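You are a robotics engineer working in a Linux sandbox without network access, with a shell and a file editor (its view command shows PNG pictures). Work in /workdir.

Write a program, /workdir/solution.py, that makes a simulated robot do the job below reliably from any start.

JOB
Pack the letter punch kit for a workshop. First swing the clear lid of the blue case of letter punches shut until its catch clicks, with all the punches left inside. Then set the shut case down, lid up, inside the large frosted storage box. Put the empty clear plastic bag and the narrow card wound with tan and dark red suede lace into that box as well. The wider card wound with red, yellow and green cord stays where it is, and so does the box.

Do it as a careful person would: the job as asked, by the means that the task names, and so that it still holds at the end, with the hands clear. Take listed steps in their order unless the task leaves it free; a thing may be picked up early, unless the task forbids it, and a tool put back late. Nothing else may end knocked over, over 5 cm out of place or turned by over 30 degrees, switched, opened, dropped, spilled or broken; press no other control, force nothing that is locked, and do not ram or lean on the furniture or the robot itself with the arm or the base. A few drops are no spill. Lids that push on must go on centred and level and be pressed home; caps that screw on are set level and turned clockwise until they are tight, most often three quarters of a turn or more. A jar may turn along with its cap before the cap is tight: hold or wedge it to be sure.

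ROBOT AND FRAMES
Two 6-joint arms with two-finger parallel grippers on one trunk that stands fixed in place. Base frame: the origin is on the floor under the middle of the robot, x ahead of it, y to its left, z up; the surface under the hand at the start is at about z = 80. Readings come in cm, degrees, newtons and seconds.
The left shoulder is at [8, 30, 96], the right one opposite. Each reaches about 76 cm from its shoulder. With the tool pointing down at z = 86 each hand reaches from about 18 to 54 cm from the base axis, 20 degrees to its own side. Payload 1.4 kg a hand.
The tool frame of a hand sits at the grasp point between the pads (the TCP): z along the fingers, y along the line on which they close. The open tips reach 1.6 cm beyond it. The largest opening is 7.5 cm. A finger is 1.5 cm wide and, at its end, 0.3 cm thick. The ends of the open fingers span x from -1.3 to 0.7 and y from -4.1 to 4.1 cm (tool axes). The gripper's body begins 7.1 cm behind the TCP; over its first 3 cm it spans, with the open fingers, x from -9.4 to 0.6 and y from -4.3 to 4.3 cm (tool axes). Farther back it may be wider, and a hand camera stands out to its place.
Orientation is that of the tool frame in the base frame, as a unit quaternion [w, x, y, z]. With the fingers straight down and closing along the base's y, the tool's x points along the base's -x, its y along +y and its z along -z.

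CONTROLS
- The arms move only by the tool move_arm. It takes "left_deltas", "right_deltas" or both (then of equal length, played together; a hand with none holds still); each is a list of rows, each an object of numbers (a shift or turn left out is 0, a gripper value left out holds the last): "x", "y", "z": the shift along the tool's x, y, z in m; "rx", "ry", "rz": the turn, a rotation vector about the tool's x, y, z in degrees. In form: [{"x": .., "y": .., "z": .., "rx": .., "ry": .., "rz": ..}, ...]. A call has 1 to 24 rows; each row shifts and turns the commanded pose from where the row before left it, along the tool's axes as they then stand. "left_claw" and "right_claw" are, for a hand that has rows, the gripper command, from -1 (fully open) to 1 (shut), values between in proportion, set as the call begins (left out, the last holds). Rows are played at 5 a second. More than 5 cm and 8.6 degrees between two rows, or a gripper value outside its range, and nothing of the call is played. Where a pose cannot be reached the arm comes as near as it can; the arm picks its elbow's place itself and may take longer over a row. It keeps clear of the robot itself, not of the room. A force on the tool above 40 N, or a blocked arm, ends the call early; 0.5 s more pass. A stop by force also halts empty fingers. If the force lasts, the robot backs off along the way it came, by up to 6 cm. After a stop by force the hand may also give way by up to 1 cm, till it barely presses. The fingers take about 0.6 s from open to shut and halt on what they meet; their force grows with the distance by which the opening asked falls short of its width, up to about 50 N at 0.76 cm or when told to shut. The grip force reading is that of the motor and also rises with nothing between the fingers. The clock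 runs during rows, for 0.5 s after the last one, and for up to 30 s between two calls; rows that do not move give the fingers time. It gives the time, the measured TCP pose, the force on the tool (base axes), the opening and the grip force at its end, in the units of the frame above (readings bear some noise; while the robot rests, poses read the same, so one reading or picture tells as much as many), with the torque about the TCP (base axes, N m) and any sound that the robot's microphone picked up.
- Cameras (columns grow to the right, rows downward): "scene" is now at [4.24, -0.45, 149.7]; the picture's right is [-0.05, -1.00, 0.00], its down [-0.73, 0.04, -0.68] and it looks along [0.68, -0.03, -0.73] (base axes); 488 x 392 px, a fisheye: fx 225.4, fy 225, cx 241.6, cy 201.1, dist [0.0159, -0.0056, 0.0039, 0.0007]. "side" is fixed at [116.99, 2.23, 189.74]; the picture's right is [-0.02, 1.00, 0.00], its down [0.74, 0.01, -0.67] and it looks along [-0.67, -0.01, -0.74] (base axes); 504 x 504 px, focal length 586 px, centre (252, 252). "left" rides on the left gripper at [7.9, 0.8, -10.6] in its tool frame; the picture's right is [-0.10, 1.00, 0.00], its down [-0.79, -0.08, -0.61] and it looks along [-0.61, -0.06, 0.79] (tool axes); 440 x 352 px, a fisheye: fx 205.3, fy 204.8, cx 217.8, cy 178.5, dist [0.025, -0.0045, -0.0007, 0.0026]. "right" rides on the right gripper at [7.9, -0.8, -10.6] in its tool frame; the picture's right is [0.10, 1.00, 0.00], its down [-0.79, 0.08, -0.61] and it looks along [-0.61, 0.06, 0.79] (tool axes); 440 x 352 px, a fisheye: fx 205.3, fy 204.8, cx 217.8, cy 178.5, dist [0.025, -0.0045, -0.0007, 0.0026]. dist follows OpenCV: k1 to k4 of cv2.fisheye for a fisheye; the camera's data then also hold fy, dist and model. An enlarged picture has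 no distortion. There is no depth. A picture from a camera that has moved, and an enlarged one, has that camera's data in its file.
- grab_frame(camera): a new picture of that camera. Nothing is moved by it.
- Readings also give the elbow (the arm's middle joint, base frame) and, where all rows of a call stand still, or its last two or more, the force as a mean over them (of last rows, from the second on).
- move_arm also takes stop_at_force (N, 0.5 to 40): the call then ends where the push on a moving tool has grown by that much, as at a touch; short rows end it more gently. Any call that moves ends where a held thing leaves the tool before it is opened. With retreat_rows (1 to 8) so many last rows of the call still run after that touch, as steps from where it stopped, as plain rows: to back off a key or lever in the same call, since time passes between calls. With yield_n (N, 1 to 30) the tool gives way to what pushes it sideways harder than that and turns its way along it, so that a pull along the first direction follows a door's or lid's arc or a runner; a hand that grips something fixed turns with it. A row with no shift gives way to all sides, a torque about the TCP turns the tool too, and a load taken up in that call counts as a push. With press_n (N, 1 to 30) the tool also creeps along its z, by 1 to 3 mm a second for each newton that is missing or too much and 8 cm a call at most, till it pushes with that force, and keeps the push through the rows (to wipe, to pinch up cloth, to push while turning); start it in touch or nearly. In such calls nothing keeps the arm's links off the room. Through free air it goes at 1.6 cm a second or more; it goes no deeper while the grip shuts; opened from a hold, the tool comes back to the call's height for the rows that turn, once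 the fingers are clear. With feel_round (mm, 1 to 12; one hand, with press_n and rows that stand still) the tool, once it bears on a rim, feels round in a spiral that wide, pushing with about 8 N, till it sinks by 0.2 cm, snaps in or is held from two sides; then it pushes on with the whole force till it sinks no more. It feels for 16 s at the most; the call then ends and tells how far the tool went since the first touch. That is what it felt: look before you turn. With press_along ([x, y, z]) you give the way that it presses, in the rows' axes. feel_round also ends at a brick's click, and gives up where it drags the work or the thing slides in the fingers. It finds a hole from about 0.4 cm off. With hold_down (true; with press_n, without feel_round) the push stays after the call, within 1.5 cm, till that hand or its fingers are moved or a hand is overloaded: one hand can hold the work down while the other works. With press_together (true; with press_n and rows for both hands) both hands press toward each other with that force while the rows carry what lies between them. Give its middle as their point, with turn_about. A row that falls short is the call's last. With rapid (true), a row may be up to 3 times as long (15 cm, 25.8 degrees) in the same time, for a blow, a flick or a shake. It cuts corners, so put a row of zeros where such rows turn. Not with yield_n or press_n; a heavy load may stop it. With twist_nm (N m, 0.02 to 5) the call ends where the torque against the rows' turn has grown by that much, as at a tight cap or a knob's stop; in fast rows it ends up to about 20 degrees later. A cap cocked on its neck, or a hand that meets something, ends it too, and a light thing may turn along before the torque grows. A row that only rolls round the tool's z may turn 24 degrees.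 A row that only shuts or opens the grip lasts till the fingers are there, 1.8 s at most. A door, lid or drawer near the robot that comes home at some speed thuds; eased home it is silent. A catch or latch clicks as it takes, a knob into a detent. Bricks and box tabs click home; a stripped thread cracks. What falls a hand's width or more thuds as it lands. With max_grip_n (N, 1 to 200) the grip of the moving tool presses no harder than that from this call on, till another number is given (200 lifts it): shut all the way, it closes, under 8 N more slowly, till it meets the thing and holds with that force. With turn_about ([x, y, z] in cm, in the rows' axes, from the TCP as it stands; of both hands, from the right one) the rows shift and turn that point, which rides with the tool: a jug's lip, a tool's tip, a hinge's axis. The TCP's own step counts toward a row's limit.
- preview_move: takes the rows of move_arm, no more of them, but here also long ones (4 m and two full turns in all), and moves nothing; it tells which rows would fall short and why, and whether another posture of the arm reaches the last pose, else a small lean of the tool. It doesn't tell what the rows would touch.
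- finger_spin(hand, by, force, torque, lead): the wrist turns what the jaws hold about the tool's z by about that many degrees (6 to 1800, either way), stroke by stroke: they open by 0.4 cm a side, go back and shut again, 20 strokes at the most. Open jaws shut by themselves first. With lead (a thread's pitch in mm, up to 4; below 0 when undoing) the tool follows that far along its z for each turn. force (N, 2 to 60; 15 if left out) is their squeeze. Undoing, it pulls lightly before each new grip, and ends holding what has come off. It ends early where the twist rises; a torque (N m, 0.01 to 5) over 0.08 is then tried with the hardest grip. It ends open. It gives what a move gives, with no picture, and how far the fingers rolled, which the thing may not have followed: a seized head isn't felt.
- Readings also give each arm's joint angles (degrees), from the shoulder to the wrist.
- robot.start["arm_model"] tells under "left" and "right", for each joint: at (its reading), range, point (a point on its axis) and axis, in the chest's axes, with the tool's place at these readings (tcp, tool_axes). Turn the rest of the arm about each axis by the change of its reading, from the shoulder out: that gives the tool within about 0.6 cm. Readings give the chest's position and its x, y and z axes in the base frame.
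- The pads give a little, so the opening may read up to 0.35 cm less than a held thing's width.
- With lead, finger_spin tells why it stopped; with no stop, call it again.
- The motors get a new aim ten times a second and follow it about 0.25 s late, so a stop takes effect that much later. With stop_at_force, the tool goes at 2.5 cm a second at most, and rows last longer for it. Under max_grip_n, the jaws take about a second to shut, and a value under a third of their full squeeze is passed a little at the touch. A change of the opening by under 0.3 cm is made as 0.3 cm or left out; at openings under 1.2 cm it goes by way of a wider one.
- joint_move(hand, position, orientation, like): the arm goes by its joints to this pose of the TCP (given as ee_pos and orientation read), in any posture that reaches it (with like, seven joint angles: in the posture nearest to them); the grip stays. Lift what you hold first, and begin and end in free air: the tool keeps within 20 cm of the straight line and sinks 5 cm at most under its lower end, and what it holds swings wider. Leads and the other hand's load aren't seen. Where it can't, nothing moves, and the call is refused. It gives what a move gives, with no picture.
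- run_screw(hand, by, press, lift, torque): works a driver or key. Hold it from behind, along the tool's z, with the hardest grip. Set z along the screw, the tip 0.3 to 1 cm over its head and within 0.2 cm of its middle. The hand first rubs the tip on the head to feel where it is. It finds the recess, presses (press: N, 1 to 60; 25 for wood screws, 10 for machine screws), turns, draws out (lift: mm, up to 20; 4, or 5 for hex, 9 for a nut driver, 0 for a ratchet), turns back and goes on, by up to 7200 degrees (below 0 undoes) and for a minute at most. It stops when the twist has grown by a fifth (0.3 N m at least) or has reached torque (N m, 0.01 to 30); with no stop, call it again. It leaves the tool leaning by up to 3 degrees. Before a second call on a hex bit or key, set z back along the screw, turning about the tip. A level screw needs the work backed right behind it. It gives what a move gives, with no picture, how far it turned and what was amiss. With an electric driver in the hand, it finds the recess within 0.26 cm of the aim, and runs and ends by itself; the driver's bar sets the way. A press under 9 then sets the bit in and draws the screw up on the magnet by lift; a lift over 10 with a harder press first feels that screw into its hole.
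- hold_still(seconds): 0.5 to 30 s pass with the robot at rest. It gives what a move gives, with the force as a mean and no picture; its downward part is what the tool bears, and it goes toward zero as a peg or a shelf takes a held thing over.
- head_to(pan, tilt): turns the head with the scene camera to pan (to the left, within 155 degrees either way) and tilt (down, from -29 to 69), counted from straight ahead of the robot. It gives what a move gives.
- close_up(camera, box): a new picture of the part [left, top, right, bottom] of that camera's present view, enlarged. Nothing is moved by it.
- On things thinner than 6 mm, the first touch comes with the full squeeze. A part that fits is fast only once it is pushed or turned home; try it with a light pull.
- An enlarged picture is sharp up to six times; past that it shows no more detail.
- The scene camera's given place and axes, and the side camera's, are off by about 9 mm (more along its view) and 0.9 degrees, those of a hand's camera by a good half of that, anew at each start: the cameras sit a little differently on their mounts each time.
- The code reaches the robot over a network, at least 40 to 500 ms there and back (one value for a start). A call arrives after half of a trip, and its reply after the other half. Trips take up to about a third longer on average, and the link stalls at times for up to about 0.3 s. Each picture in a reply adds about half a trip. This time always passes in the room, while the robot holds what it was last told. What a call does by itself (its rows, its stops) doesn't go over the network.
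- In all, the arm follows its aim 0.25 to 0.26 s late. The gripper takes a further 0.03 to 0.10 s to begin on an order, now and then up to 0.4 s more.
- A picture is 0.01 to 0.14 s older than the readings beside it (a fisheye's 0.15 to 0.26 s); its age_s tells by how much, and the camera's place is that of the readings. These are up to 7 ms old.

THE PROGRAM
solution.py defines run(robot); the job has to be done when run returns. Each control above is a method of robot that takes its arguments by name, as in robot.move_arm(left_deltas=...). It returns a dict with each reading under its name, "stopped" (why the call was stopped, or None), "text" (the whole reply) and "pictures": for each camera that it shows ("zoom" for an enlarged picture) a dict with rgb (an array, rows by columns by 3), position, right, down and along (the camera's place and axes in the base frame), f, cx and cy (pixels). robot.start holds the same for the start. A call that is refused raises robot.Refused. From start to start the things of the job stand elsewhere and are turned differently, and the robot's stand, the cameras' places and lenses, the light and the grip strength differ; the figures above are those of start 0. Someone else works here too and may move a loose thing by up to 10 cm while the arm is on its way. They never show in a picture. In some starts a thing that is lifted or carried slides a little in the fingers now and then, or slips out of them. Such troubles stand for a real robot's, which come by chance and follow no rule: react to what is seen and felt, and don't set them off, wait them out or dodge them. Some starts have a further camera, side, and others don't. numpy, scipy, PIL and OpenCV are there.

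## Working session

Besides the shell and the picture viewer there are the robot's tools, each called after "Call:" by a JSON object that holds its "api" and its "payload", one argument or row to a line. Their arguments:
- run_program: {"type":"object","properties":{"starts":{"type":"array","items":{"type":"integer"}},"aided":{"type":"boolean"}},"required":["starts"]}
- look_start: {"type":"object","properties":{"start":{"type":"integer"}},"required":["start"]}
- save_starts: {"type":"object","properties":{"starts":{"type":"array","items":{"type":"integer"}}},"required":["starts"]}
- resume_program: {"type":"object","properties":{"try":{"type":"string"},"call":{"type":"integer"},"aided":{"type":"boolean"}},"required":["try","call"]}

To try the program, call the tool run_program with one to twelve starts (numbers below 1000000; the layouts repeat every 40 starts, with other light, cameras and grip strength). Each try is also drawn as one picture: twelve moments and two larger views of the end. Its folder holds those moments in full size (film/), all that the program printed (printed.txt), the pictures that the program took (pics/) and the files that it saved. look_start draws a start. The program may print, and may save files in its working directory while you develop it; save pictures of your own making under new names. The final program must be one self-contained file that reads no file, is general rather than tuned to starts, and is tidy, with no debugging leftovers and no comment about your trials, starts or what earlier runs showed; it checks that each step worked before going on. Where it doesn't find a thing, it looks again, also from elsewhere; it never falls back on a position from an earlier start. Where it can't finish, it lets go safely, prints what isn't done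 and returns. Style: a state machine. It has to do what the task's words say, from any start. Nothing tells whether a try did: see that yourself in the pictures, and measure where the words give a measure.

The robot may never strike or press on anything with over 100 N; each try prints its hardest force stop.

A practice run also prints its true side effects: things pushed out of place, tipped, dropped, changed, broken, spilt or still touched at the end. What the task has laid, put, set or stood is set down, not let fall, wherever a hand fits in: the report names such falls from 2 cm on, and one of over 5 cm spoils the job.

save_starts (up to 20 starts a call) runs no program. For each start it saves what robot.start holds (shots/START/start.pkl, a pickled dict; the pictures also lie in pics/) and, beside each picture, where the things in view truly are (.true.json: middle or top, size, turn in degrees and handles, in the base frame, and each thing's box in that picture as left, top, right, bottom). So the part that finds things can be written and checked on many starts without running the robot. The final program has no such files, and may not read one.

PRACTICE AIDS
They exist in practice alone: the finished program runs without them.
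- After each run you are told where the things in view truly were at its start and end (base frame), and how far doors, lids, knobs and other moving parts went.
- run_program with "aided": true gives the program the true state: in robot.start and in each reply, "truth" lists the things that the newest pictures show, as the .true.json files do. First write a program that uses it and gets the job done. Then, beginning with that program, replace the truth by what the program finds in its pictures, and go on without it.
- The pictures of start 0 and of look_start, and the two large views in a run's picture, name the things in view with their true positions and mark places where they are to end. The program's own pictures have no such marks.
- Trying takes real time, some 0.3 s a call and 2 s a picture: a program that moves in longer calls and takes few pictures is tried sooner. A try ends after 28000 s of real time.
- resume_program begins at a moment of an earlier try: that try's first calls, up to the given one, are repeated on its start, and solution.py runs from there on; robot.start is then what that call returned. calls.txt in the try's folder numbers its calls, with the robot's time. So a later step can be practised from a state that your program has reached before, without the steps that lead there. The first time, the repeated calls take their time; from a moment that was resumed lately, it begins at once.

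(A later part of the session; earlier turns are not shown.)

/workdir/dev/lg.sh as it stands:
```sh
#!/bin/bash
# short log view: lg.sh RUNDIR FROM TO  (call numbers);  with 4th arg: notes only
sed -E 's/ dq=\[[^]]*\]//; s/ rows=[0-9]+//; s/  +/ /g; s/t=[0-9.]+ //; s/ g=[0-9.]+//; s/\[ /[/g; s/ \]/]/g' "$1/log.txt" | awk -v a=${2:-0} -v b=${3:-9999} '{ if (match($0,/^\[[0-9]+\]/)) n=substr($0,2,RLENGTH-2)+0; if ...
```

```bash
cd /workdir/dev; cat src/b_arm.py
```

```text
# ---------------------------------------------------------------- arms

class Kinematics:
    """A base turn, three parallel pitch joints, a side swing and a roll."""

    def __init__(self, model, chest):
        used = [i for i, axis in enumerate(model["axis"]) if any(axis)]
        self.at = np.array(model["at"])[used]
        self.low, self.high = np.array(model["range"])[used].T
        self.points = np.array(model["point"])[used] + chest
        self.axes = np.array(model["axis"])[used]
        self.axes /= np.linalg.norm(self.axes, axis=1, keepdims=True)
        self.tool = Pose(np.array(model["tcp"]) + chest,
                         Rotation.from_matrix(np.array(model["tool_axes"]).T).as_matrix())
        self.base = self.points[0]
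        wrist = self.points[5] + self.axes[5] * ((self.points[4] - self.points[5]) @ self.axes[5])
        self.wrist = self.tool.inverse()(wrist)
        bearing, hand, swing, roll, centre = self._split(self.tool.p, self.tool.R)
        outward = heading(np.degrees(bearing))
        shoulder, elbow, joint = [(q - self.base) @ outward + 1j * q[2] for q in self.points[1:4]]
        self.shoulder = shoulder
        self.lengths = np.abs([elbow - shoulder, joint - elbow, centre - joint])
        self.signs = np.sign([self.axes[0, 2], 1, 1, 1, self.axes[4] @ outward,
                              self.axes[5] @ self.tool.R[:, 2]])
        self.offsets = self.at - self.signs * self._angles(self.tool.p, self.tool.R)

    def _split(self, p, R):
        wrist = p + R @ self.wrist - self.base * [1, 1, 0]
        bearing = np.arctan2(wrist[..., 1], wrist[..., 0])
        c, s = np.cos(bearing)[..., None], np.sin(bearing)[..., None]
        out, side = c * R[..., 0, :] + s * R[..., 1, :], c * R[..., 1, :] - s * R[..., 0, :]
        hand = np.arctan2(R[..., 2, 2], out[..., 2])
        hand = np.where(hand > np.pi / 2, hand - 2 * np.pi, hand)
        centre = np.hypot(wrist[..., 0], wrist[..., 1]) + 1j * wrist[..., 2]
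        return bearing, hand, np.arcsin(np.clip(side[..., 2], -1, 1)), np.arctan2(side[..., 0], side[..., 1]), centre

    def _angles(self, p, R):
        bearing, hand, swing, roll, centre = self._split(p, R)
        upper, fore, last = self.lengths
        span = centre - last * np.exp(1j * hand) - self.shoulder
        cosine = (np.abs(span) ** 2 - upper ** 2 - fore ** 2) / (2 * upper * fore)
        bend = np.arccos(np.clip(cosine, -1, 1))
        lift = np.angle(span) + np.arctan2(fore * np.sin(bend), upper + fore * np.cos(bend))
        return np.degrees(np.stack([bearing, -lift, bend, lift - bend - hand, swing, roll], -1))

    def joints(self, p, R):
        return self.offsets + self.signs * self._angles(p, R)

    def margin(self, p, R):
        """Degrees that the joint nearest to a limit has left; the way to a stretched elbow counts alike."""
        angles = self._angles(p, R)
        joints = self.offsets + self.signs * angles
        upper, fore, _ = self.lengths
        slack = upper + fore - np.abs(upper + fore * np.exp(1j * np.radians(angles[..., 2])))
        return np.minimum(np.minimum(joints - self.low, self.high - joints).min(-1), 2.5 * slack - 2)

    def pose(self, joints):
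        chain = Pose(np.zeros(3))
        for axis, point, angle in zip(self.axes, self.points, joints - self.at):
            turn = rot(axis * angle)
            chain = chain @ Pose(point - turn @ point, turn)
        return chain @ self.tool

    def leaned(self, pose, angle):
        """The pose with the fingers tipped away from the arm's base."""
        return pose.moved(0.0, angle * heading(azimuth(pose.p - self.base) - 90))

    def least_lean(self, pose, room):
        """The smallest lean that leaves the joints so much room, or else the best one."""
        angles = np.arange(-30.0, 61.0)
        turns = rot(angles[:, None] * heading(azimuth(pose.p - self.base) - 90))
        return angles[np.argmax(np.minimum(self.margin(pose.p, turns @ pose.R), room) - 0.03 * np.abs(angles))]

    def within_reach(self, pose):
        """The pose, rolled and leaned no more than it takes to keep the joints off their limits."""
        roll = self.joints(pose.p, pose.R)[5]
        excess = roll - np.clip(roll, self.low[5] + 3, self.high[5] - 3)
        pose = Pose(pose.p, pose.R @ rot(-self.signs[5] * excess * UP))
        return self.leaned(pose, self.least_lean(pose, 1.5))


class Link:
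    """The robot's controls together with the latest readings."""

    def __init__(self, robot):
        self.robot = robot
        self.readings = robot.start
        self.clicks = 0

    def call(self, control, **arguments):
        reply = getattr(self.robot, control)(**arguments)
        if "clock" in reply:
            self.readings = reply
            self.clicks += any(line.startswith("heard") and "click" in line
                               for line in reply["text"].splitlines())
        return reply

    def picture(self, camera, box=None):
        if box is None:
            return Picture.read(self.call("grab_frame", camera=camera)["pictures"][camera])
        return Picture.read(self.call("close_up", camera=camera, box=box)["pictures"]["zoom"])


class Hand:
    """An arm, with its aim: the commanded pose, which the soft arm follows only roughly."""

    def __init__(self, link, side):
        self.link, self.side = link, side
        self.sign = 1 if side == "left" else -1
        self.arm = Kinematics(link.readings["arm_model"][side], np.array(link.readings["chest position"]))
        self.aim = self.pose
        self.droop = np.zeros((2, 3))
        self.parked = False
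        self.shut = False
        self.settled = True

    @property
    def pose(self):
        w, x, y, z = self.link.readings[self.side + "_orientation"]
        return Pose(np.array(self.link.readings[self.side + "_ee_pos"]),
                    Rotation.from_quat([x, y, z, w]).as_matrix())

    @property
    def width(self):
        return self.link.readings[self.side + "_width"]

    @property
    def loaded(self):
        return self.shut and self.width > 0.05 and self.link.readings[self.side + "_finger_force"] > 2.0

    def overlook(self, point, R):
        """A pose at travelling height, facing as R does, from which the camera looks steeply down on a point."""
        yaw = azimuth(np.cross(R[:, 1], UP))
        down = Pose(point - 2 * heading(yaw), tool_axes(yaw))
        options = []
        for lean in range(-30, 60, 3):
            R = self.arm.leaned(down, lean).R
            pose = Pose(down.p + R[:, 2] * (TRAVEL_Z - point[2]) / R[2, 2], R)
            options.append((min(self.arm.margin(pose.p, R), 6.0) - 0.03 * abs(lean), pose))
        return max(options, key=lambda option: option[0])[1]

    def tucked(self, bearing):
        """A pose close to the shoulder, in which the arm can turn without sweeping the bench."""
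        return Pose(self.arm.base * [1, 1, 0] + 24 * heading(bearing) + 99 * UP, tool_axes(bearing))

    def _play(self, poses, still, **options):
        rows, way = [], [self.aim, *poses]
        for step in (a.inverse() @ b for a, b in zip(way, poses)):
            rows.append(dict(zip(("x", "y", "z", "rx", "ry", "rz"), map(float, [*step.p / 100, *rotvec(step.R)]))))
        reply = self.link.call("move_arm", **{self.side + "_deltas": rows + [{}] * still}, **options)
        finished = not reply["stopped"] and "out of reach" not in reply["text"]
        self.aim = way[-1] if finished else self.pose
        self.settled = False
        return finished

    def settle(self):
        """Wait till the arm has stopped swaying."""
        for _ in range(8):
            if not self.settled:
                before = self.pose.p
                self.link.call("hold_still", seconds=0.6)
                self.settled = np.linalg.norm(self.pose.p - before) < 0.08
        self.settled = True

    def follow(self, poses, speed=4.0, still=0, **options):
        """Go through the poses, easing in and out; speed is in cm a row. False if stopped."""
        way = [self.aim, *map(self.arm.within_reach, poses)]
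        bends = np.abs(np.diff([self.arm.joints(pose.p, pose.R)[1:3] for pose in way], axis=0)).max(1)
        costs = [max(np.linalg.norm(b.p - a.p) / speed, bend / (1.3 * speed),
                     np.linalg.norm(rotvec(b.R @ a.R.T)) / min(7.5, 3.5 * speed), 1e-6)
                 for a, b, bend in zip(way, way[1:], bends)]
        marks = np.r_[0.0, np.cumsum(costs)]
        calls = int(np.ceil(marks[-1] / 18))
        count = int(np.ceil(marks[-1] / calls + 1.6))
        pace = np.minimum(1.0, 0.4 * np.minimum(np.arange(1, count + 1), np.arange(count, 0, -1)))
        for call in range(calls):
            places = np.interp((call + np.cumsum(pace) / pace.sum()) * marks[-1] / calls, marks, range(len(way)))
            legs = np.minimum(places.astype(int), len(way) - 2)
            steps = [way[i].toward(way[i + 1], place - i) for i, place in zip(legs, places)]
            if not self._play(steps, still, **options):
                return False
        return True

    def grip(self, opening, force=200):
        claw = float(np.clip(1 - opening / 3.75, -1, 1))
        self._play([], 6, **{self.side + "_claw": claw, "max_grip_n": force})
        self.shut = opening == 0

    def column(self, start, height):
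        """Poses straight up from start, leaning just as much as the reach needs."""
        poses, lean = [], 0.0
        for z in np.linspace(start.p[2], height, int(abs(height - start.p[2]) / 1.5) + 2)[1:]:
            pose = Pose(np.r_[start.p[:2], z], start.R)
            lean = max(lean, self.arm.least_lean(pose, 4.0), key=abs)
            poses.append(self.arm.leaned(pose, lean))
        return poses

    def rise(self, height, **options):
        return self.aim.p[2] > height - 0.3 or self.follow(self.column(self.aim, height), **options)

    def swing(self, start, goal):
        """Poses from start to goal by the joints, never sagging between the two."""
        first, last = (self.arm.joints(pose.p, pose.R) for pose in (start, goal))
        poses = []
        for share in np.linspace(0, 1, 12)[1:-1]:
            pose = self.arm.pose(first + share * (last - first))
            pose.p[2] = start.p[2] + share * (goal.p[2] - start.p[2])
            poses.append(pose)
        return poses + [goal]

    def corner(self, pose):
        """The tucked pose by way of which the hand goes between its parking place and a pose over the bench."""
        return self.tucked(min(self.sign * azimuth(pose.p - self.arm.base), 30.0) * self.sign)

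    def travel(self, *goals):
        """Go through poses at travelling height."""
        if not self.rise(TRAVEL_Z, speed=2.5):
            return False
        way = [self.aim, *([self.corner(goals[0])] if self.parked else []), *goals]
        self.parked = False
        return self.follow([pose for a, b in zip(way, way[1:]) for pose in self.swing(a, b)], still=1)

    def come_down(self, goal, speed):
        """Go on at the present height till over the goal, and from there straight down to it."""
        column = self.column(goal, self.aim.p[2])
        return self.follow(self.swing(self.aim, column[-1]) + column[-2::-1] + [goal], speed=speed, still=1)

    def park(self):
        """Fold the arm away beside the robot. There it hardly droops, so its pose also tells its aim."""
        for _ in range(3):
            if not self.parked:
                self.parked = self.travel(self.corner(self.aim), self.tucked(95.0 * self.sign))
                self.parked &= bool(np.linalg.norm(self.pose.p - self.aim.p) < 5.0)
                self.aim = self.pose

    def creep(self, shift):
        return self.follow([self.aim.moved(shift)], speed=1.2, still=1)

    def nudge(self, goal, gain=1.0):
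        """Go to goal, allowing for a running mean of how far the soft arm rests from its aim."""
        pose = self.pose
        self.droop += gain * (np.array([pose.p - self.aim.p, rotvec(pose.R @ self.aim.R.T)]) - self.droop)
        self.droop = np.clip(self.droop, -MOST_DROOP, MOST_DROOP)
        return self.follow([goal.moved(*-self.droop)], speed=1.5, still=1)

    @property
    def lag(self):
        """How far the hand stands above its aim: it grows as the hand comes to bear on something."""
        return self.pose.p[2] - self.aim.p[2]

    def lower(self, goal):
        """Sink to a point in short steps, or till the hand comes to bear; gives the height that is left."""
        free = max(self.lag, 0.0)
        for _ in range(int((self.pose.p[2] - goal[2]) / 1.1) + 3):
            miss = goal - self.pose.p
            if miss[2] > -0.25 or self.lag > free + 1.3:
                break
            if not self.creep(np.r_[0.5 * miss[:2], max(miss[2], -1.1)]):
                break
        return self.pose.p[2] - goal[2]

    def touch_down(self, lowest):
        """Sink till the hand stands still and bears a little on what is under it, but not below lowest."""
        while self.pose.p[2] > lowest:
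            before = self.pose.p[2]
            if not self.creep(-0.7 * UP) or self.lag > (0.9 if before - self.pose.p[2] < 0.2 else 2.2):
                break
```

```bash
cd /workdir; W=175 dev/lg.sh runs/026_start174 44 146 | grep -v "> card\|> bag" | sed -n '1,200p' | awk 'NR<14 || /GRASP/ {f=1} {print}' | grep -v "hand label" | sed -n '1,120p'
```

```text
[44] left p=[42.19, 10.45, 96.51] lag=[-0.06 -0.33 0.51] [-0.8 -0.5 1.] w=7.5 
 > hand wide 0.77 <42.69 8.87 80.00 y1.6> 0.77 <42.69 8.87 80.00 y1.6>
 > hand case 0.75 <42.72 8.89 80.00 y1.8>
[49] left p=[42.66, 8.6, 91.4] lag=[0.07 -0.42 -0.19] [0.8 0.7 0.3] w=7.5 
== ALIGN
 > align 4.20 -0.06 [-0.08 0.74 -1.29] [-1.47 0.32 -0.22]
[52] left p=[42.61, 9.32, 90.1] lag=[0.09 -0.48 -0.18] [0.6 0.7 0.3] w=7.5 
 > align 2.70 -0.03 [-0.03 0.17 -1.04] [0.1 -0.36 0.01]
[55] left p=[42.61, 9.58, 89.14] lag=[0.12 -0.39 -0.11] [0.6 0.4 0.3] w=7.5 
 > align 1.60 -0.08 [-0.07 -0.07 -0.86] [0.15 -0.65 -0.05]
[58] left p=[42.62, 9.58, 88.55] lag=[0.21 -0.32 0.17] [0.4 0.1 0.4] w=7.5 
 > align 0.80 -0.13 [-0.12 -0.03 -0.43] [0.31 -0.54 -0.05]
[61] left p=[42.44, 9.59, 88.05] lag=[0.15 -0.28 0.1] [0.3 0.4 0.4] w=7.5 
 > align 0.65 0.03 [0.03 -0.09 -0.06] [0.22 -0.96 -0.01]
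== GRASP
[64] left p=[42.57, 9.4, 87.42] lag=[0.26 -0.43 0.57] [0.2 -0.3 0.1] w=7.5 
[65] left p=[42.59, 9.5, 87.31] lag=[0.33 -0.38 1.56] [-0.1 -0.6 0.3] w=7.5 
[66] left p=[42.34, 9.62, 91.73] lag=[0.08 -0.26 -0.46] [0.6 0.8 0.3] w=7.5 
== ALIGN
 > align 4.20 0.07 [0.07 -0.31 -1.55] [0.27 -0.27 -0.11]
[69] left p=[42.53, 9.31, 90.8] lag=[0.21 -0.25 0.15] [-0.1 0.1 0.4] w=7.5 
 > align 2.70 -0.19 [-0.2 -0.04 -1.74] [0.64 0.55 -0.25]
[72] left p=[42.34, 9.3, 89.34] lag=[0.21 -0.22 0.43] [-0.2 0. 0.5] w=7.5 
 > align 1.60 -0.09 [-0.08 0.02 -1.06] [0.7 0.03 -0.18]
[75] left p=[42.44, 9.25, 88.61] lag=[0.39 -0.3 0.76] [-0.5 -0.5 0.4] w=7.5 
 > align 0.80 -0.20 [-0.2 0.12 -0.52] [0.92 0.36 -0.18]
[78] left p=[42.03, 9.42, 87.72] lag=[0.18 -0.24 0.39] [-0.2 0. 0.5] w=7.5 
 > align 0.65 0.20 [0.19 0.01 0.28] [0.6 -0.97 -0.05]
[81] left p=[42.13, 9.4, 87.93] lag=[0.09 -0.28 0.32] [-0.3 -0. 0.5] w=7.5 
 > align 0.50 0.12 [0.12 0.05 0.07] [0.73 -1.03 -0.07]
== GRASP
[84] left p=[42.55, 9.26, 87.42] lag=[0.45 -0.44 0.91] [-0.6 -0.5 0.5] w=7.5 
[85] left p=[42.53, 9.24, 87.37] lag=[0.58 -0.56 1.96] [-0.8 -0.9 0.5] w=7.5 
[86] left p=[41.91, 9.65, 91.7] lag=[-0.04 -0.15 -0.52] [0.4 1.1 0.5] w=7.5 
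== ALIGN
[88] pic left [146, 14, 288, 168] TRUTH LID [[42.4, 10.0, 84.7], -0.0]
 > align 4.20 0.77 [0.78 -0.29 -1.48] [0.3 -0.64 -0.21]
[89] left p=[42.76, 9.21, 91.39] lag=[0.04 -0.29 0.64] [-0.4 0.1 0.6] w=7.5 
 > align 2.70 -0.17 [-0.17 0.07 -2.38] [0.63 1.1 -0.19]
[92] left p=[42.8, 9.12, 89.24] lag=[0.25 -0.45 0.88] [-0.6 -0.3 0.5] w=7.5 
 > align 1.60 -0.29 [-0.29 0.21 -1.02] [0.8 1.33 -0.14]
[95] left p=[42.46, 9.4, 87.96] lag=[0.2 -0.38 0.62] [-0.5 0. 0.6] w=7.5 
 > align 0.80 0.06 [0.06 0.09 0.15] [0.64 0.08 -0.04]
== GRASP
[98] left p=[42.57, 9.33, 87.43] lag=[0.28 -0.5 1.19] [-0.6 -0.3 0.5] w=7.5 
[99] left p=[42.62, 9.41, 87.33] lag=[0.37 -0.48 2.19] [-0.7 -0.4 0.7] w=7.5 
[100] left p=[42.27, 9.51, 91.67] lag=[0.02 -0.38 -0.48] [0.2 1.1 0.4] w=7.5 
== ALIGN
[102] pic left [138, 11, 280, 168] TRUTH LID [[42.5, 10.0, 84.7], -0.0]
 > align 4.20 0.01 [0.02 -0.2 -1.5] [0.17 0.16 0.03]
[103] left p=[42.43, 9.35, 90.84] lag=[0.16 -0.34 0.19] [-0.3 0.3 0.3] w=7.5 
 > align 2.70 -0.22 [-0.21 -0.06 -1.81] [0.41 0.86 0.02]
[106] left p=[42.31, 9.3, 89.34] lag=[0.26 -0.33 0.5] [-0.5 -0. 0.3] w=7.5 
 > align 1.60 -0.20 [-0.18 0.04 -1.08] [0.61 0.6 0.12]
[109] left p=[42.14, 9.34, 88.25] lag=[0.27 -0.33 0.49] [-0.7 -0.2 0.2] w=7.5 
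 > align 0.80 -0.04 [-0.04 0.06 -0.09] [0.65 -0.06 0.18]
== GRASP
[112] left p=[42.14, 9.27, 87.54] lag=[0.29 -0.43 0.88] [-1. -0.5 0.1] w=7.5 
[113] left p=[42.18, 9.3, 86.37] lag=[0.35 -0.46 0.81] [-0.8 -0.5 0.3] w=7.5 
[114] left p=[42.14, 9.31, 85.36] lag=[0.35 -0.5 0.9] [-0.9 -0.6 0.2] w=7.5 
[115] left p=[42.14, 9.31, 84.13] lag=[0.38 -0.54 0.77] [-0.9 -0.6 0.2] w=7.5 
[116] left p=[42.15, 9.34, 82.99] lag=[0.41 -0.55 0.73] [-0.8 -0.7 0.3] w=7.5 
[117] left p=[42.25, 9.36, 83.01] lag=[0.51 -0.53 0.75] [-0.8 -0.8 0.4] w=7.1 
 > grasped [-0.2 0.18 2.7]
== LIFT
[118] left p=[41.6, 9.75, 98.71] lag=[-0.14 -0.14 -1.29] [0.9 2.1 0.4] w=7.13 
[120] pic left [61, 69, 354, 251] TRUTH LID [[41.7, 10.4, 97.2], 0.1] CASE [[41.5, 10.4, 94.0], -90.0, 0]
 > held 0.34 <-0.81 0.83 0.20 y-0.2 t[-0.1 6.2]>
== CARRY
[121] left p=[39.6, 9.77, 98.97] lag=[0.32 -0.45 -1.03] [0.3 1.1 0.2] w=7.13 
[122] left p=[41.85, 8.34, 98.85] lag=[-0.01 -0.17 -1.15] [0.6 1.9 0.4] w=7.13 
[124] pic left [61, 69, 354, 251] TRUTH LID [[41.8, 9.0, 97.4], 0.1] CASE [[41.8, 9.1, 94.1], 44.0, 5]
 > held 0.45 <-1.78 -1.30 -1.10 y-2.2 t[-5.2 17.8]>
== SET_DOWN
[125] left p=[41.62, 8.28, 87.4] lag=[-0.24 -0.23 -0.88] [0.4 1.5 0.6] w=7.1 
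[126] left p=[41.86, 8.35, 86.81] lag=[-0.23 -0.4 0.66] [-0. 1.4 0.6] w=7.11 
[128] pic left [61, 69, 354, 251] TRUTH LID [[41.7, 9.0, 84.9], -0.0] CASE [[41.7, 9.0, 81.6], 43.0, 4]
 > held 0.39 <-0.41 -0.76 -0.21 y0.0 t[-5.2 3.]>
[129] left p=[41.82, 8.38, 86.64] lag=[-0.26 -0.47 2.31] [-0.9 0.1 0.3] w=7.1 
[130] left p=[41.85, 8.32, 86.48] lag=[-0.25 -0.61 3.91] [-1.6 -0.8 -0.1] w=7.1 
[131] left p=[41.92, 8.3, 86.46] lag=[-0.18 -0.63 4.59] [-1.7 -0.9 -0.3] w=7.1 
 > set down [0.06 -0.21 3.68]
== RECOVER
== LIFT
[133] left p=[41.99, 8.57, 98.14] lag=[-0.11 -0.36 -1.86] [1. 2.6 0.4] w=7.1 
[135] pic left [61, 69, 354, 251] TRUTH LID [[41.8, 9.0, 96.1], 0.1] CASE [[41.8, 9.1, 92.8], 43.0, 5]
 > held 0.43 <-1.63 -3.13 -1.76 y-2.8 t[-6.1 15.7]>
== CARRY
[136] left p=[42.61, 8.97, 97.97] lag=[0.16 -0.39 -2.03] [1.7 2.6 0.5] w=7.11 
[138] pic left [61, 69, 354, 251] TRUTH LID [[42.6, 9.6, 95.8], 0.1] CASE [[42.3, 9.7, 92.6], -90.0, 3]
 > held 0.36 <-1.31 -4.31 -1.38 y-3.6 t[-12.4 12.1]>
== SET_DOWN
[139] left p=[41.9, 9.22, 87.23] lag=[-0.55 -0.14 -1.3] [1.1 2. 0.3] w=7.11 
[140] left p=[42.43, 9.1, 86.75] lag=[-0.57 -0.41 -0.06] [0.9 1.9 0.6] w=7.11 
[142] pic left [61, 69, 354, 251] TRUTH LID [[42.4, 9.6, 84.7], -0.0] CASE [[42.3, 9.6, 81.4], -90.0, 0]
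 > held 0.43 <-0.17 1.80 0.70 y0.3 t[-0.2 -0.3]>
[143] left p=[42.44, 9.14, 86.67] lag=[-0.57 -0.52 1.5] [0.1 1.5 0.7] w=7.1 
[144] left p=[42.47, 9.18, 86.51] lag=[-0.54 -0.62 2.97] [-1.2 1.2 0.8] w=7.1 
[145] left p=[42.45, 9.17, 86.46] lag=[-0.56 -0.63 3.62] [-1.4 1.1 0.8] w=7.1 
 > set down [0. -0.19 3.44]
== RECOVER
```

```bash
cd /workdir/dev; R=../runs/026_start174; ls $R/p1[2-4]*.pkl; python3 pm.py ../view/a.png 3 1.0 $R/p120_left.pkl $R/p124_left.pkl $R/p128_left.pkl $R/p111_left.pkl $R/p142_left.pkl $R/p19[0-9]_left.pkl; cat src/e_plan.py
```

```text
../runs/026_start174/p120_left.pkl
../runs/026_start174/p124_left.pkl
../runs/026_start174/p128_left.pkl
../runs/026_start174/p135_left.pkl
../runs/026_start174/p138_left.pkl
../runs/026_start174/p142_left.pkl


# ---------------------------------------------------------------- planning

# The box: its origin lies under its middle and y runs along its length. Half sizes are (across, along).
BOX_RIM_Z = 10.5
BOX_FLOOR_Z = 0.3
BOX_INNER_FLOOR = np.array([7.6, 15.2])
BOX_INNER_RIM = np.array([8.2, 15.9])
BOX_OUTER_RIM = np.array([8.65, 16.4])

HAND_CAMERA = np.array([8.7, 0.0, -11.8])

# The way of the shut fingertips from behind the open lid to above its front, as (x, z) in the case's frame.
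LID_WAY = ((12.0, 4.6), (5.5, 8.6), (2.0, 8.6), (-1.2, 7.3))


@dataclass(frozen=True)
class Kind:
    """How a thing is handled. Its origin lies under its middle and y runs along its length."""
    name: str
    half: tuple        # half width and half length
    height: float
    grip_z: float      # height of the grasp point over its underside
    grip_y: tuple      # grasp places along its length, the best first
    rolls: tuple       # sideways leans that the grasp may have
    most_tilt: float   # forward lean beyond which the hand's camera sees it badly
    look: Look         # what a hand's camera seeks; the clear bag has no pattern
    clearances: tuple  # heights of the fingertips over its top at which the aim is corrected
    widths: tuple      # openings that show it to be in the fingers
    force: float
    release: float     # opening that lets it go
    drop_z: float      # height of the grasp point over the support when it is let go
    carry_z: float     # height of the grasp point in transit
    sag: float         # how far its weight pulls the hand down

    def grasps(self):
        """Tool poses in the thing's frame, each with a cost."""
        return [(Pose(np.array([0.0, y, self.grip_z]), rot([0, roll, 0]) @ tool_axes(yaw, tilt)),
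                 0.1 * abs(y - self.grip_y[0]) + 0.006 * abs(tilt - 15) + 0.03 * max(tilt - self.most_tilt, 0)
                 + 0.08 * abs(roll))
                for y in self.grip_y for yaw in (90, -90) for tilt in range(-5, 45, 5) for roll in self.rolls]


CASE = Kind("case", half=(3.7, 8.5), height=LID_TOP, grip_z=2.6, grip_y=(0.0, -0.8, 0.8), rolls=(0,), most_tilt=25,
            look=SHUT_CASE, clearances=(4.2, 2.7, 1.6, 0.8, 0.65, 0.5), widths=(6.6, 7.4), force=200, release=7.5,
            drop_z=2.6, carry_z=98.0, sag=2.0)
BAG = Kind("bag", half=(6.0, 6.0), height=4.0, grip_z=2.0, grip_y=(0.0,), rolls=(0, -7, 7), most_tilt=40,
           look=None, clearances=(5.0,), widths=(0.05, 1.5), force=200, release=4.0,
           drop_z=3.6, carry_z=100.0, sag=0.0)
CARD = Kind("card", half=(3.2, 5.6), height=2.4, grip_z=1.9, grip_y=(-1.0, 0.0, -2.0), rolls=(0, -7, 7), most_tilt=25,
            look=LACE_CARD, clearances=(4.2, 1.6), widths=(5.2, 6.8), force=12, release=7.2,
            drop_z=1.9, carry_z=97.5, sag=0.0)
KINDS = (CASE, BAG, CARD)


def hand_outline(opening):
    """Points on the outside of the fingers, body and camera, in the tool frame."""
    inner = opening / 2
    one_side = polyline([(0.8, inner + 0.3, 1.6), (0.5, inner + 2.7, -5.3), (0.5, inner + 2.7, -6.4),
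                         (-9.9, inner + 2.5, -6.4), (-9.9, inner + 2.5, -5.2), (-5.5, inner + 2.0, -3.8),
                         (-0.4, inner + 0.3, 1.6)], 1.6)
    one_side = np.vstack([one_side, [(-9.4, 4.3, -10.0), (0.6, 4.3, -10.0)]])
    camera = HAND_CAMERA + np.vstack([np.eye(3), -np.eye(3)]) * [1.8, 2.2, 1.8]
    return np.vstack([one_side, one_side * [1, -1, 1], camera, polyline([(-1, 0, -11.4), (7, 0, -11.2)], 2.0),
                      polyline([(-9.4, 0, -7), (-9.4, 0, -13), (-7.3, 0, -20)], 3.0)])


@dataclass
class Bench:
    """What a survey showed: the box, the pose of each kind of thing, and how much bare top there is round a point."""
    box: Pose = None
    things: dict = field(default_factory=dict)
    lid_down: bool = False
    room: object = None
    faint_bag: tuple = (0.55, None)  # score and pose of the best patch that is too faint to be trusted at once

    def in_box(self, pose):
        return outside(self.box.inverse()(pose.p), BOX_INNER_FLOOR) < 0

    def clearance(self, points, inside, without):
        """Least distance of each set of points from the box and from the case."""
        local = self.box.inverse()(points)
        if inside:
            share = np.clip(local[..., 2:] / BOX_RIM_Z, 0, 1)
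            wall = -outside(local, BOX_INNER_FLOOR + share * (BOX_INNER_RIM - BOX_INNER_FLOOR))
        else:
            wall = outside(local, BOX_OUTER_RIM)
        gap = np.maximum(wall, local[..., 2] - BOX_RIM_Z)
        if without is not CASE:
            local = self.things[CASE].inverse()(points)
            gap = np.minimum(gap, np.maximum(outside(local, CASE.half), local[..., 2] - CASE.height))
        return gap.min(-1)


@dataclass
class Transfer:
    """One pick and place. Source and target are in the survey's terms, the rest in those of the arm's readings."""
    kind: Kind
    hand: Hand
    grasp: Pose         # the tool's pose in the thing's frame
    source: Pose
    target: Pose
    into_box: bool
    seen: Pose = None   # the thing as the hand's camera shows it
    shift: Pose = None  # from the survey's terms to the arm's, near the target
    attempts: int = 0
    putting_back: bool = False

    def turn_back(self):
        self.target, self.shift, self.into_box, self.putting_back = self.seen, None, False, True

    def release_pose(self):
        """Where the tool is when it lets go."""
        target = self.target if self.shift is None else self.shift @ self.target
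        return (target @ self.grasp).moved((self.kind.drop_z - self.kind.grip_z) * UP)


class Planner:
    """Chooses hand, grasp and place. A score is about the least clearance in cm; reach counts alike."""

    BEST = 2.0
    GOOD = 0.6
    FAIR = 0.2
    USABLE = -0.2

    def __init__(self, hands):
        self.hands = hands
        self.failed = []      # transfers whose way of grasping did not work
        self.relayed = set()  # things that have been moved to a better place on the table

    def lid_sweep(self, case, lid_down):
        """The hand and the poses that swing the lid down (or only lead to pressing it, if it is down)."""
        tips = case([(x, 3.0, z) for x, z in LID_WAY[-1 if lid_down else 0:]])
        options = []
        for hand in self.hands:
            bearing = azimuth(tips[0] - hand.arm.base)
            for roll in (0, -45, 45, -90, 90):
                for lean in range(15, 60, 5):
                    R = hand.arm.leaned(Pose(tips[0], tool_axes(bearing + roll)), lean).R
                    way = tips - R @ FINGERTIP
                    room = hand.arm.margin(np.vstack([way, way[-1] - 4 * UP]), np.array([R] * (len(way) + 1))).min()
                    camera = (R @ HAND_CAMERA)[2] - 6.0
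                    score = min(room / 6, camera, 1.5) - 0.02 * lean - 0.004 * abs(roll) - 0.004 * abs(bearing)
                    options.append((score, hand, [Pose(p, R) for p in way]))
        return max(options, key=lambda option: option[0])[1:]

    @staticmethod
    def box_view(hand, box, release):
        """A pose turned like the one in which the hand lets go, from which its camera sees the box from end to end."""
        forward = box.R[:, 1] * np.sign(box.R[:, 1] @ np.cross(release.R[:, 1], UP))
        across = np.cross(forward, UP)
        shifts = grid((0, -9), (18, 9), 3.0, 0.0).reshape(-1, 3)[:, :2]
        options = []
        for tilt in range(0, 45, 5):
            R = tool_axes(azimuth(forward), tilt)
            for z in (TRAVEL_Z + 1, TRAVEL_Z + 4, TRAVEL_Z + 7):
                camera = R @ HAND_CAMERA + (z - TABLE_Z) * UP
                behind = BOX_INNER_FLOOR[1] + camera[2] * np.tan(np.radians(tilt - 3)) + camera @ forward
                places = box.p - behind * forward + (z - TABLE_Z) * UP + shifts @ [forward, across]
                scores = (np.minimum(hand.arm.margin(places, np.array([R] * len(places))), 5.0)
                          - np.abs(shifts) @ [0.1, 0.04] - 0.02 * abs(tilt - 12) - 0.02 * z)
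                options.append((scores.max(), Pose(places[scores.argmax()], R)))
        return max(options, key=lambda option: option[0])[1]

    @staticmethod
    def reach(hand, kind, p, R, straight):
        arm = hand.arm
        low = np.minimum(arm.margin(p, R), arm.margin(p + straight * UP, R))
        top = p * [1, 1, 0] + (kind.carry_z + kind.sag) * UP
        out = (p - arm.base) * [1, 1, 0]
        axis = np.cross(out / np.linalg.norm(out, axis=-1, keepdims=True), UP)
        high = np.max([arm.margin(top, rot(lean * axis) @ R) for lean in (0, 12, 24)], axis=0)
        return np.minimum(low, high + 3) / 6

    def scores(self, bench, kind, hand, places, picking, inside, grasps=None):
        """Score of each grasp (columns) with the thing at each of the places (rows)."""
        grasps, costs = zip(*(grasps or kind.grasps()))
        lift = 0.0 if picking else kind.drop_z - kind.grip_z
        p = np.vstack([place([grasp.p for grasp in grasps]) for place in places]) + lift * UP
        R = np.vstack([place.R @ np.array([grasp.R for grasp in grasps]) for place in places])
        straight = kind.height - kind.grip_z + 3.0 if picking else 3.0 + kind.sag
        score = np.minimum(self.reach(hand, kind, p, R, straight), self.BEST)
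        some = score > -0.25
        points = hand_outline(7.5 if picking else kind.release) @ R[some].transpose(0, 2, 1) + p[some, None]
        score[some] = np.minimum(score[some], bench.clearance(points, inside, kind))
        return score.reshape(len(places), -1) - costs

    def box_places(self, bench, kind):
        """Places in the box, each with the highest score it may get: the case at one end, the rest beside it."""
        box = bench.box
        if kind is CASE:
            along = BOX_INNER_FLOOR[1] - CASE.half[1] - 0.2
            return [(box @ Pose.flat(0, end * along, BOX_FLOOR_Z, yaw + skew), 0.8 if skew else self.BEST)
                    for end in (1, -1) for yaw in (0, 180) for skew in (0, -6, 6)]
        case = bench.things[CASE]
        middle = box.inverse()(case.p)[1]
        end = -np.sign(middle) or 1.0
        near, far = end * middle + CASE.half[1], BOX_INNER_FLOOR[1] + 0.2
        places = [(case @ Pose.flat(0, 0, CASE.height, yaw), 0.45) for yaw in (0, 180)]
        if far - near > (8.0 if kind is BAG else 2 * CARD.half[1]):
            shifts, skew = ((0.0, -1.0), 15) if kind is BAG else ((0.0,), 5)
            places += [(box @ Pose.flat(0, end * ((near + far) / 2 + shift), BOX_FLOOR_Z, yaw + turn),
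                        1.0 if shift or turn else self.BEST)
                       for shift in shifts for yaw in (0, 180) for turn in (0, -skew, skew)]
        return places

    def box_scores(self, bench, kind, hand):
        places, ceilings = zip(*self.box_places(bench, kind))
        return places, np.minimum(self.scores(bench, kind, hand, places, False, True), np.array(ceilings)[:, None])

    def room_left(self, bench, case_place):
        """How well the card could be put in after the case has gone to this place."""
        later = Bench(bench.box, {CASE: case_place})
        return max(self.box_scores(later, CARD, hand)[1].max() for hand in self.hands)

    @staticmethod
    def table_places(bench, kind):
        """Free places on the table where a thing may be passed on or gripped anew, and a cost for cramped ones."""
        outline = polyline(np.array([(1, 1), (1, -1), (-1, -1), (-1, 1), (1, 1), (-1, -1)]) * kind.half, 2.0)
        outline = np.c_[outline, np.zeros(len(outline))]
        obstacles = [(bench.box.inverse(), BOX_OUTER_RIM + 2.5)] + [
            (pose.inverse(), np.add(other.half, 1.5)) for other, pose in bench.things.items() if other is not kind]
        places, costs = [], []
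        for x, y, _ in grid((28, -21), (52, 21), 3.0, TABLE_Z).reshape(-1, 3):
            for yaw in range(0, 360 if kind is CARD else 180, 15):
                place = Pose.flat(x, y, TABLE_Z, yaw)
                points = place(outline)
                room = bench.room(points).min()
                if room > 2.0 and all(outside(frame(points), half).min() > 0 for frame, half in obstacles):
                    places.append(place)
                    costs.append(0.2 * max(5.0 - room, 0.0))
        return places, np.array(costs)

    def distrust(self, kind, hand):
        """A cost for each grasp, which grows once grasps like it have failed twice."""
        failed = [transfer.grasp.R for transfer in self.failed if transfer.kind is kind and transfer.hand is hand]
        return np.array([0.4 * max(sum(np.linalg.norm(rotvec(grasp.R @ R.T)) < 12 for R in failed) - 1, 0)
                         for grasp, _ in kind.grasps()])

    def plan(self, bench, kind):
        """The next transfer of the thing: into the box if one hand can do that well, else to a better place."""
        source = bench.things[kind]
        sources = [source.moved(0, yaw * UP) for yaw in (range(0, 180, 15) if kind is BAG else (0,))]
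        picks, puts, options = {}, {}, []
        for hand in self.hands:
            picks[hand] = self.scores(bench, kind, hand, sources, True, bench.in_box(source))
            picks[hand] -= self.distrust(kind, hand)
            places, put = self.box_scores(bench, kind, hand)
            if kind is CASE:
                put = np.minimum(put, [[self.room_left(bench, place) + 0.3] for place in places])
            puts[hand] = put.max(0)
            options.append(self.best(kind, hand, sources, picks[hand], places, put, True))
        direct = max(score for score, _ in options)
        enough = self.FAIR if kind in self.relayed else self.GOOD
        places, cramped = self.table_places(bench, kind) if direct < enough and not bench.in_box(source) else ([], 0)
        if places:
            onward = np.max([np.minimum(self.scores(bench, kind, hand, places, True, False) - 0.6, puts[hand]).max(1)
                             for hand in self.hands], axis=0)
            remote = 0.02 * np.array([max(np.linalg.norm((place.p - hand.arm.base)[:2]) for hand in self.hands) - 40
                                      for place in places]).clip(0)
            for hand in self.hands:
                put = np.minimum(self.scores(bench, kind, hand, places, False, False), onward[:, None] - 0.15)
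                put -= (remote + cramped)[:, None]
                options.append(self.best(kind, hand, sources, picks[hand], places, put, False))
            options = options[:2] + [option for option in options[2:] if option[0] > direct + 0.15]
        score, transfer = max(options, key=lambda option: option[0])
        note("plan", kind.name, direct, score)
        return transfer if score > self.USABLE else None

    @staticmethod
    def best(kind, hand, sources, pick, places, put, into_box):
        first, second = pick.max(0), put.max(0)
        both = np.minimum(first, second)
        choice = np.argmax(both + 0.1 * (first + second))
        return both[choice], Transfer(kind, hand, kind.grasps()[choice][0], sources[pick[:, choice].argmax()],
                                      places[put[:, choice].argmax()], into_box)

    def regripped(self, bench, transfer, grasp):
        """The grasp to go by, given the one that is seen: as much of its turn as the hand can follow."""
        options = [(Pose(grasp.p, transfer.grasp.toward(grasp, share).R), 0.0) for share in (1.0, 0.7, 0.4, 0.0)]
        scores, = self.scores(bench, transfer.kind, transfer.hand, [transfer.target], False, transfer.into_box,
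                              options)
        return options[np.minimum(scores, 0.5).argmax()][0]Traceback (most recent call last):
  File "/workdir/dev/pm.py", line 4, in <module>
    mont([pickle.load(open(f,'rb'))['pic']['rgb'][:,:,::-1].copy() for f in fs],sys.argv[1],int(sys.argv[2]),float(sys.argv[3]),labels=[f.split('runs/')[-1][:-4] for f in fs])
                      ~~~~^^^^^^^^
FileNotFoundError: [Errno 2] No such file or directory: '../runs/026_start174/p19[0-9]_left.pkl'
```

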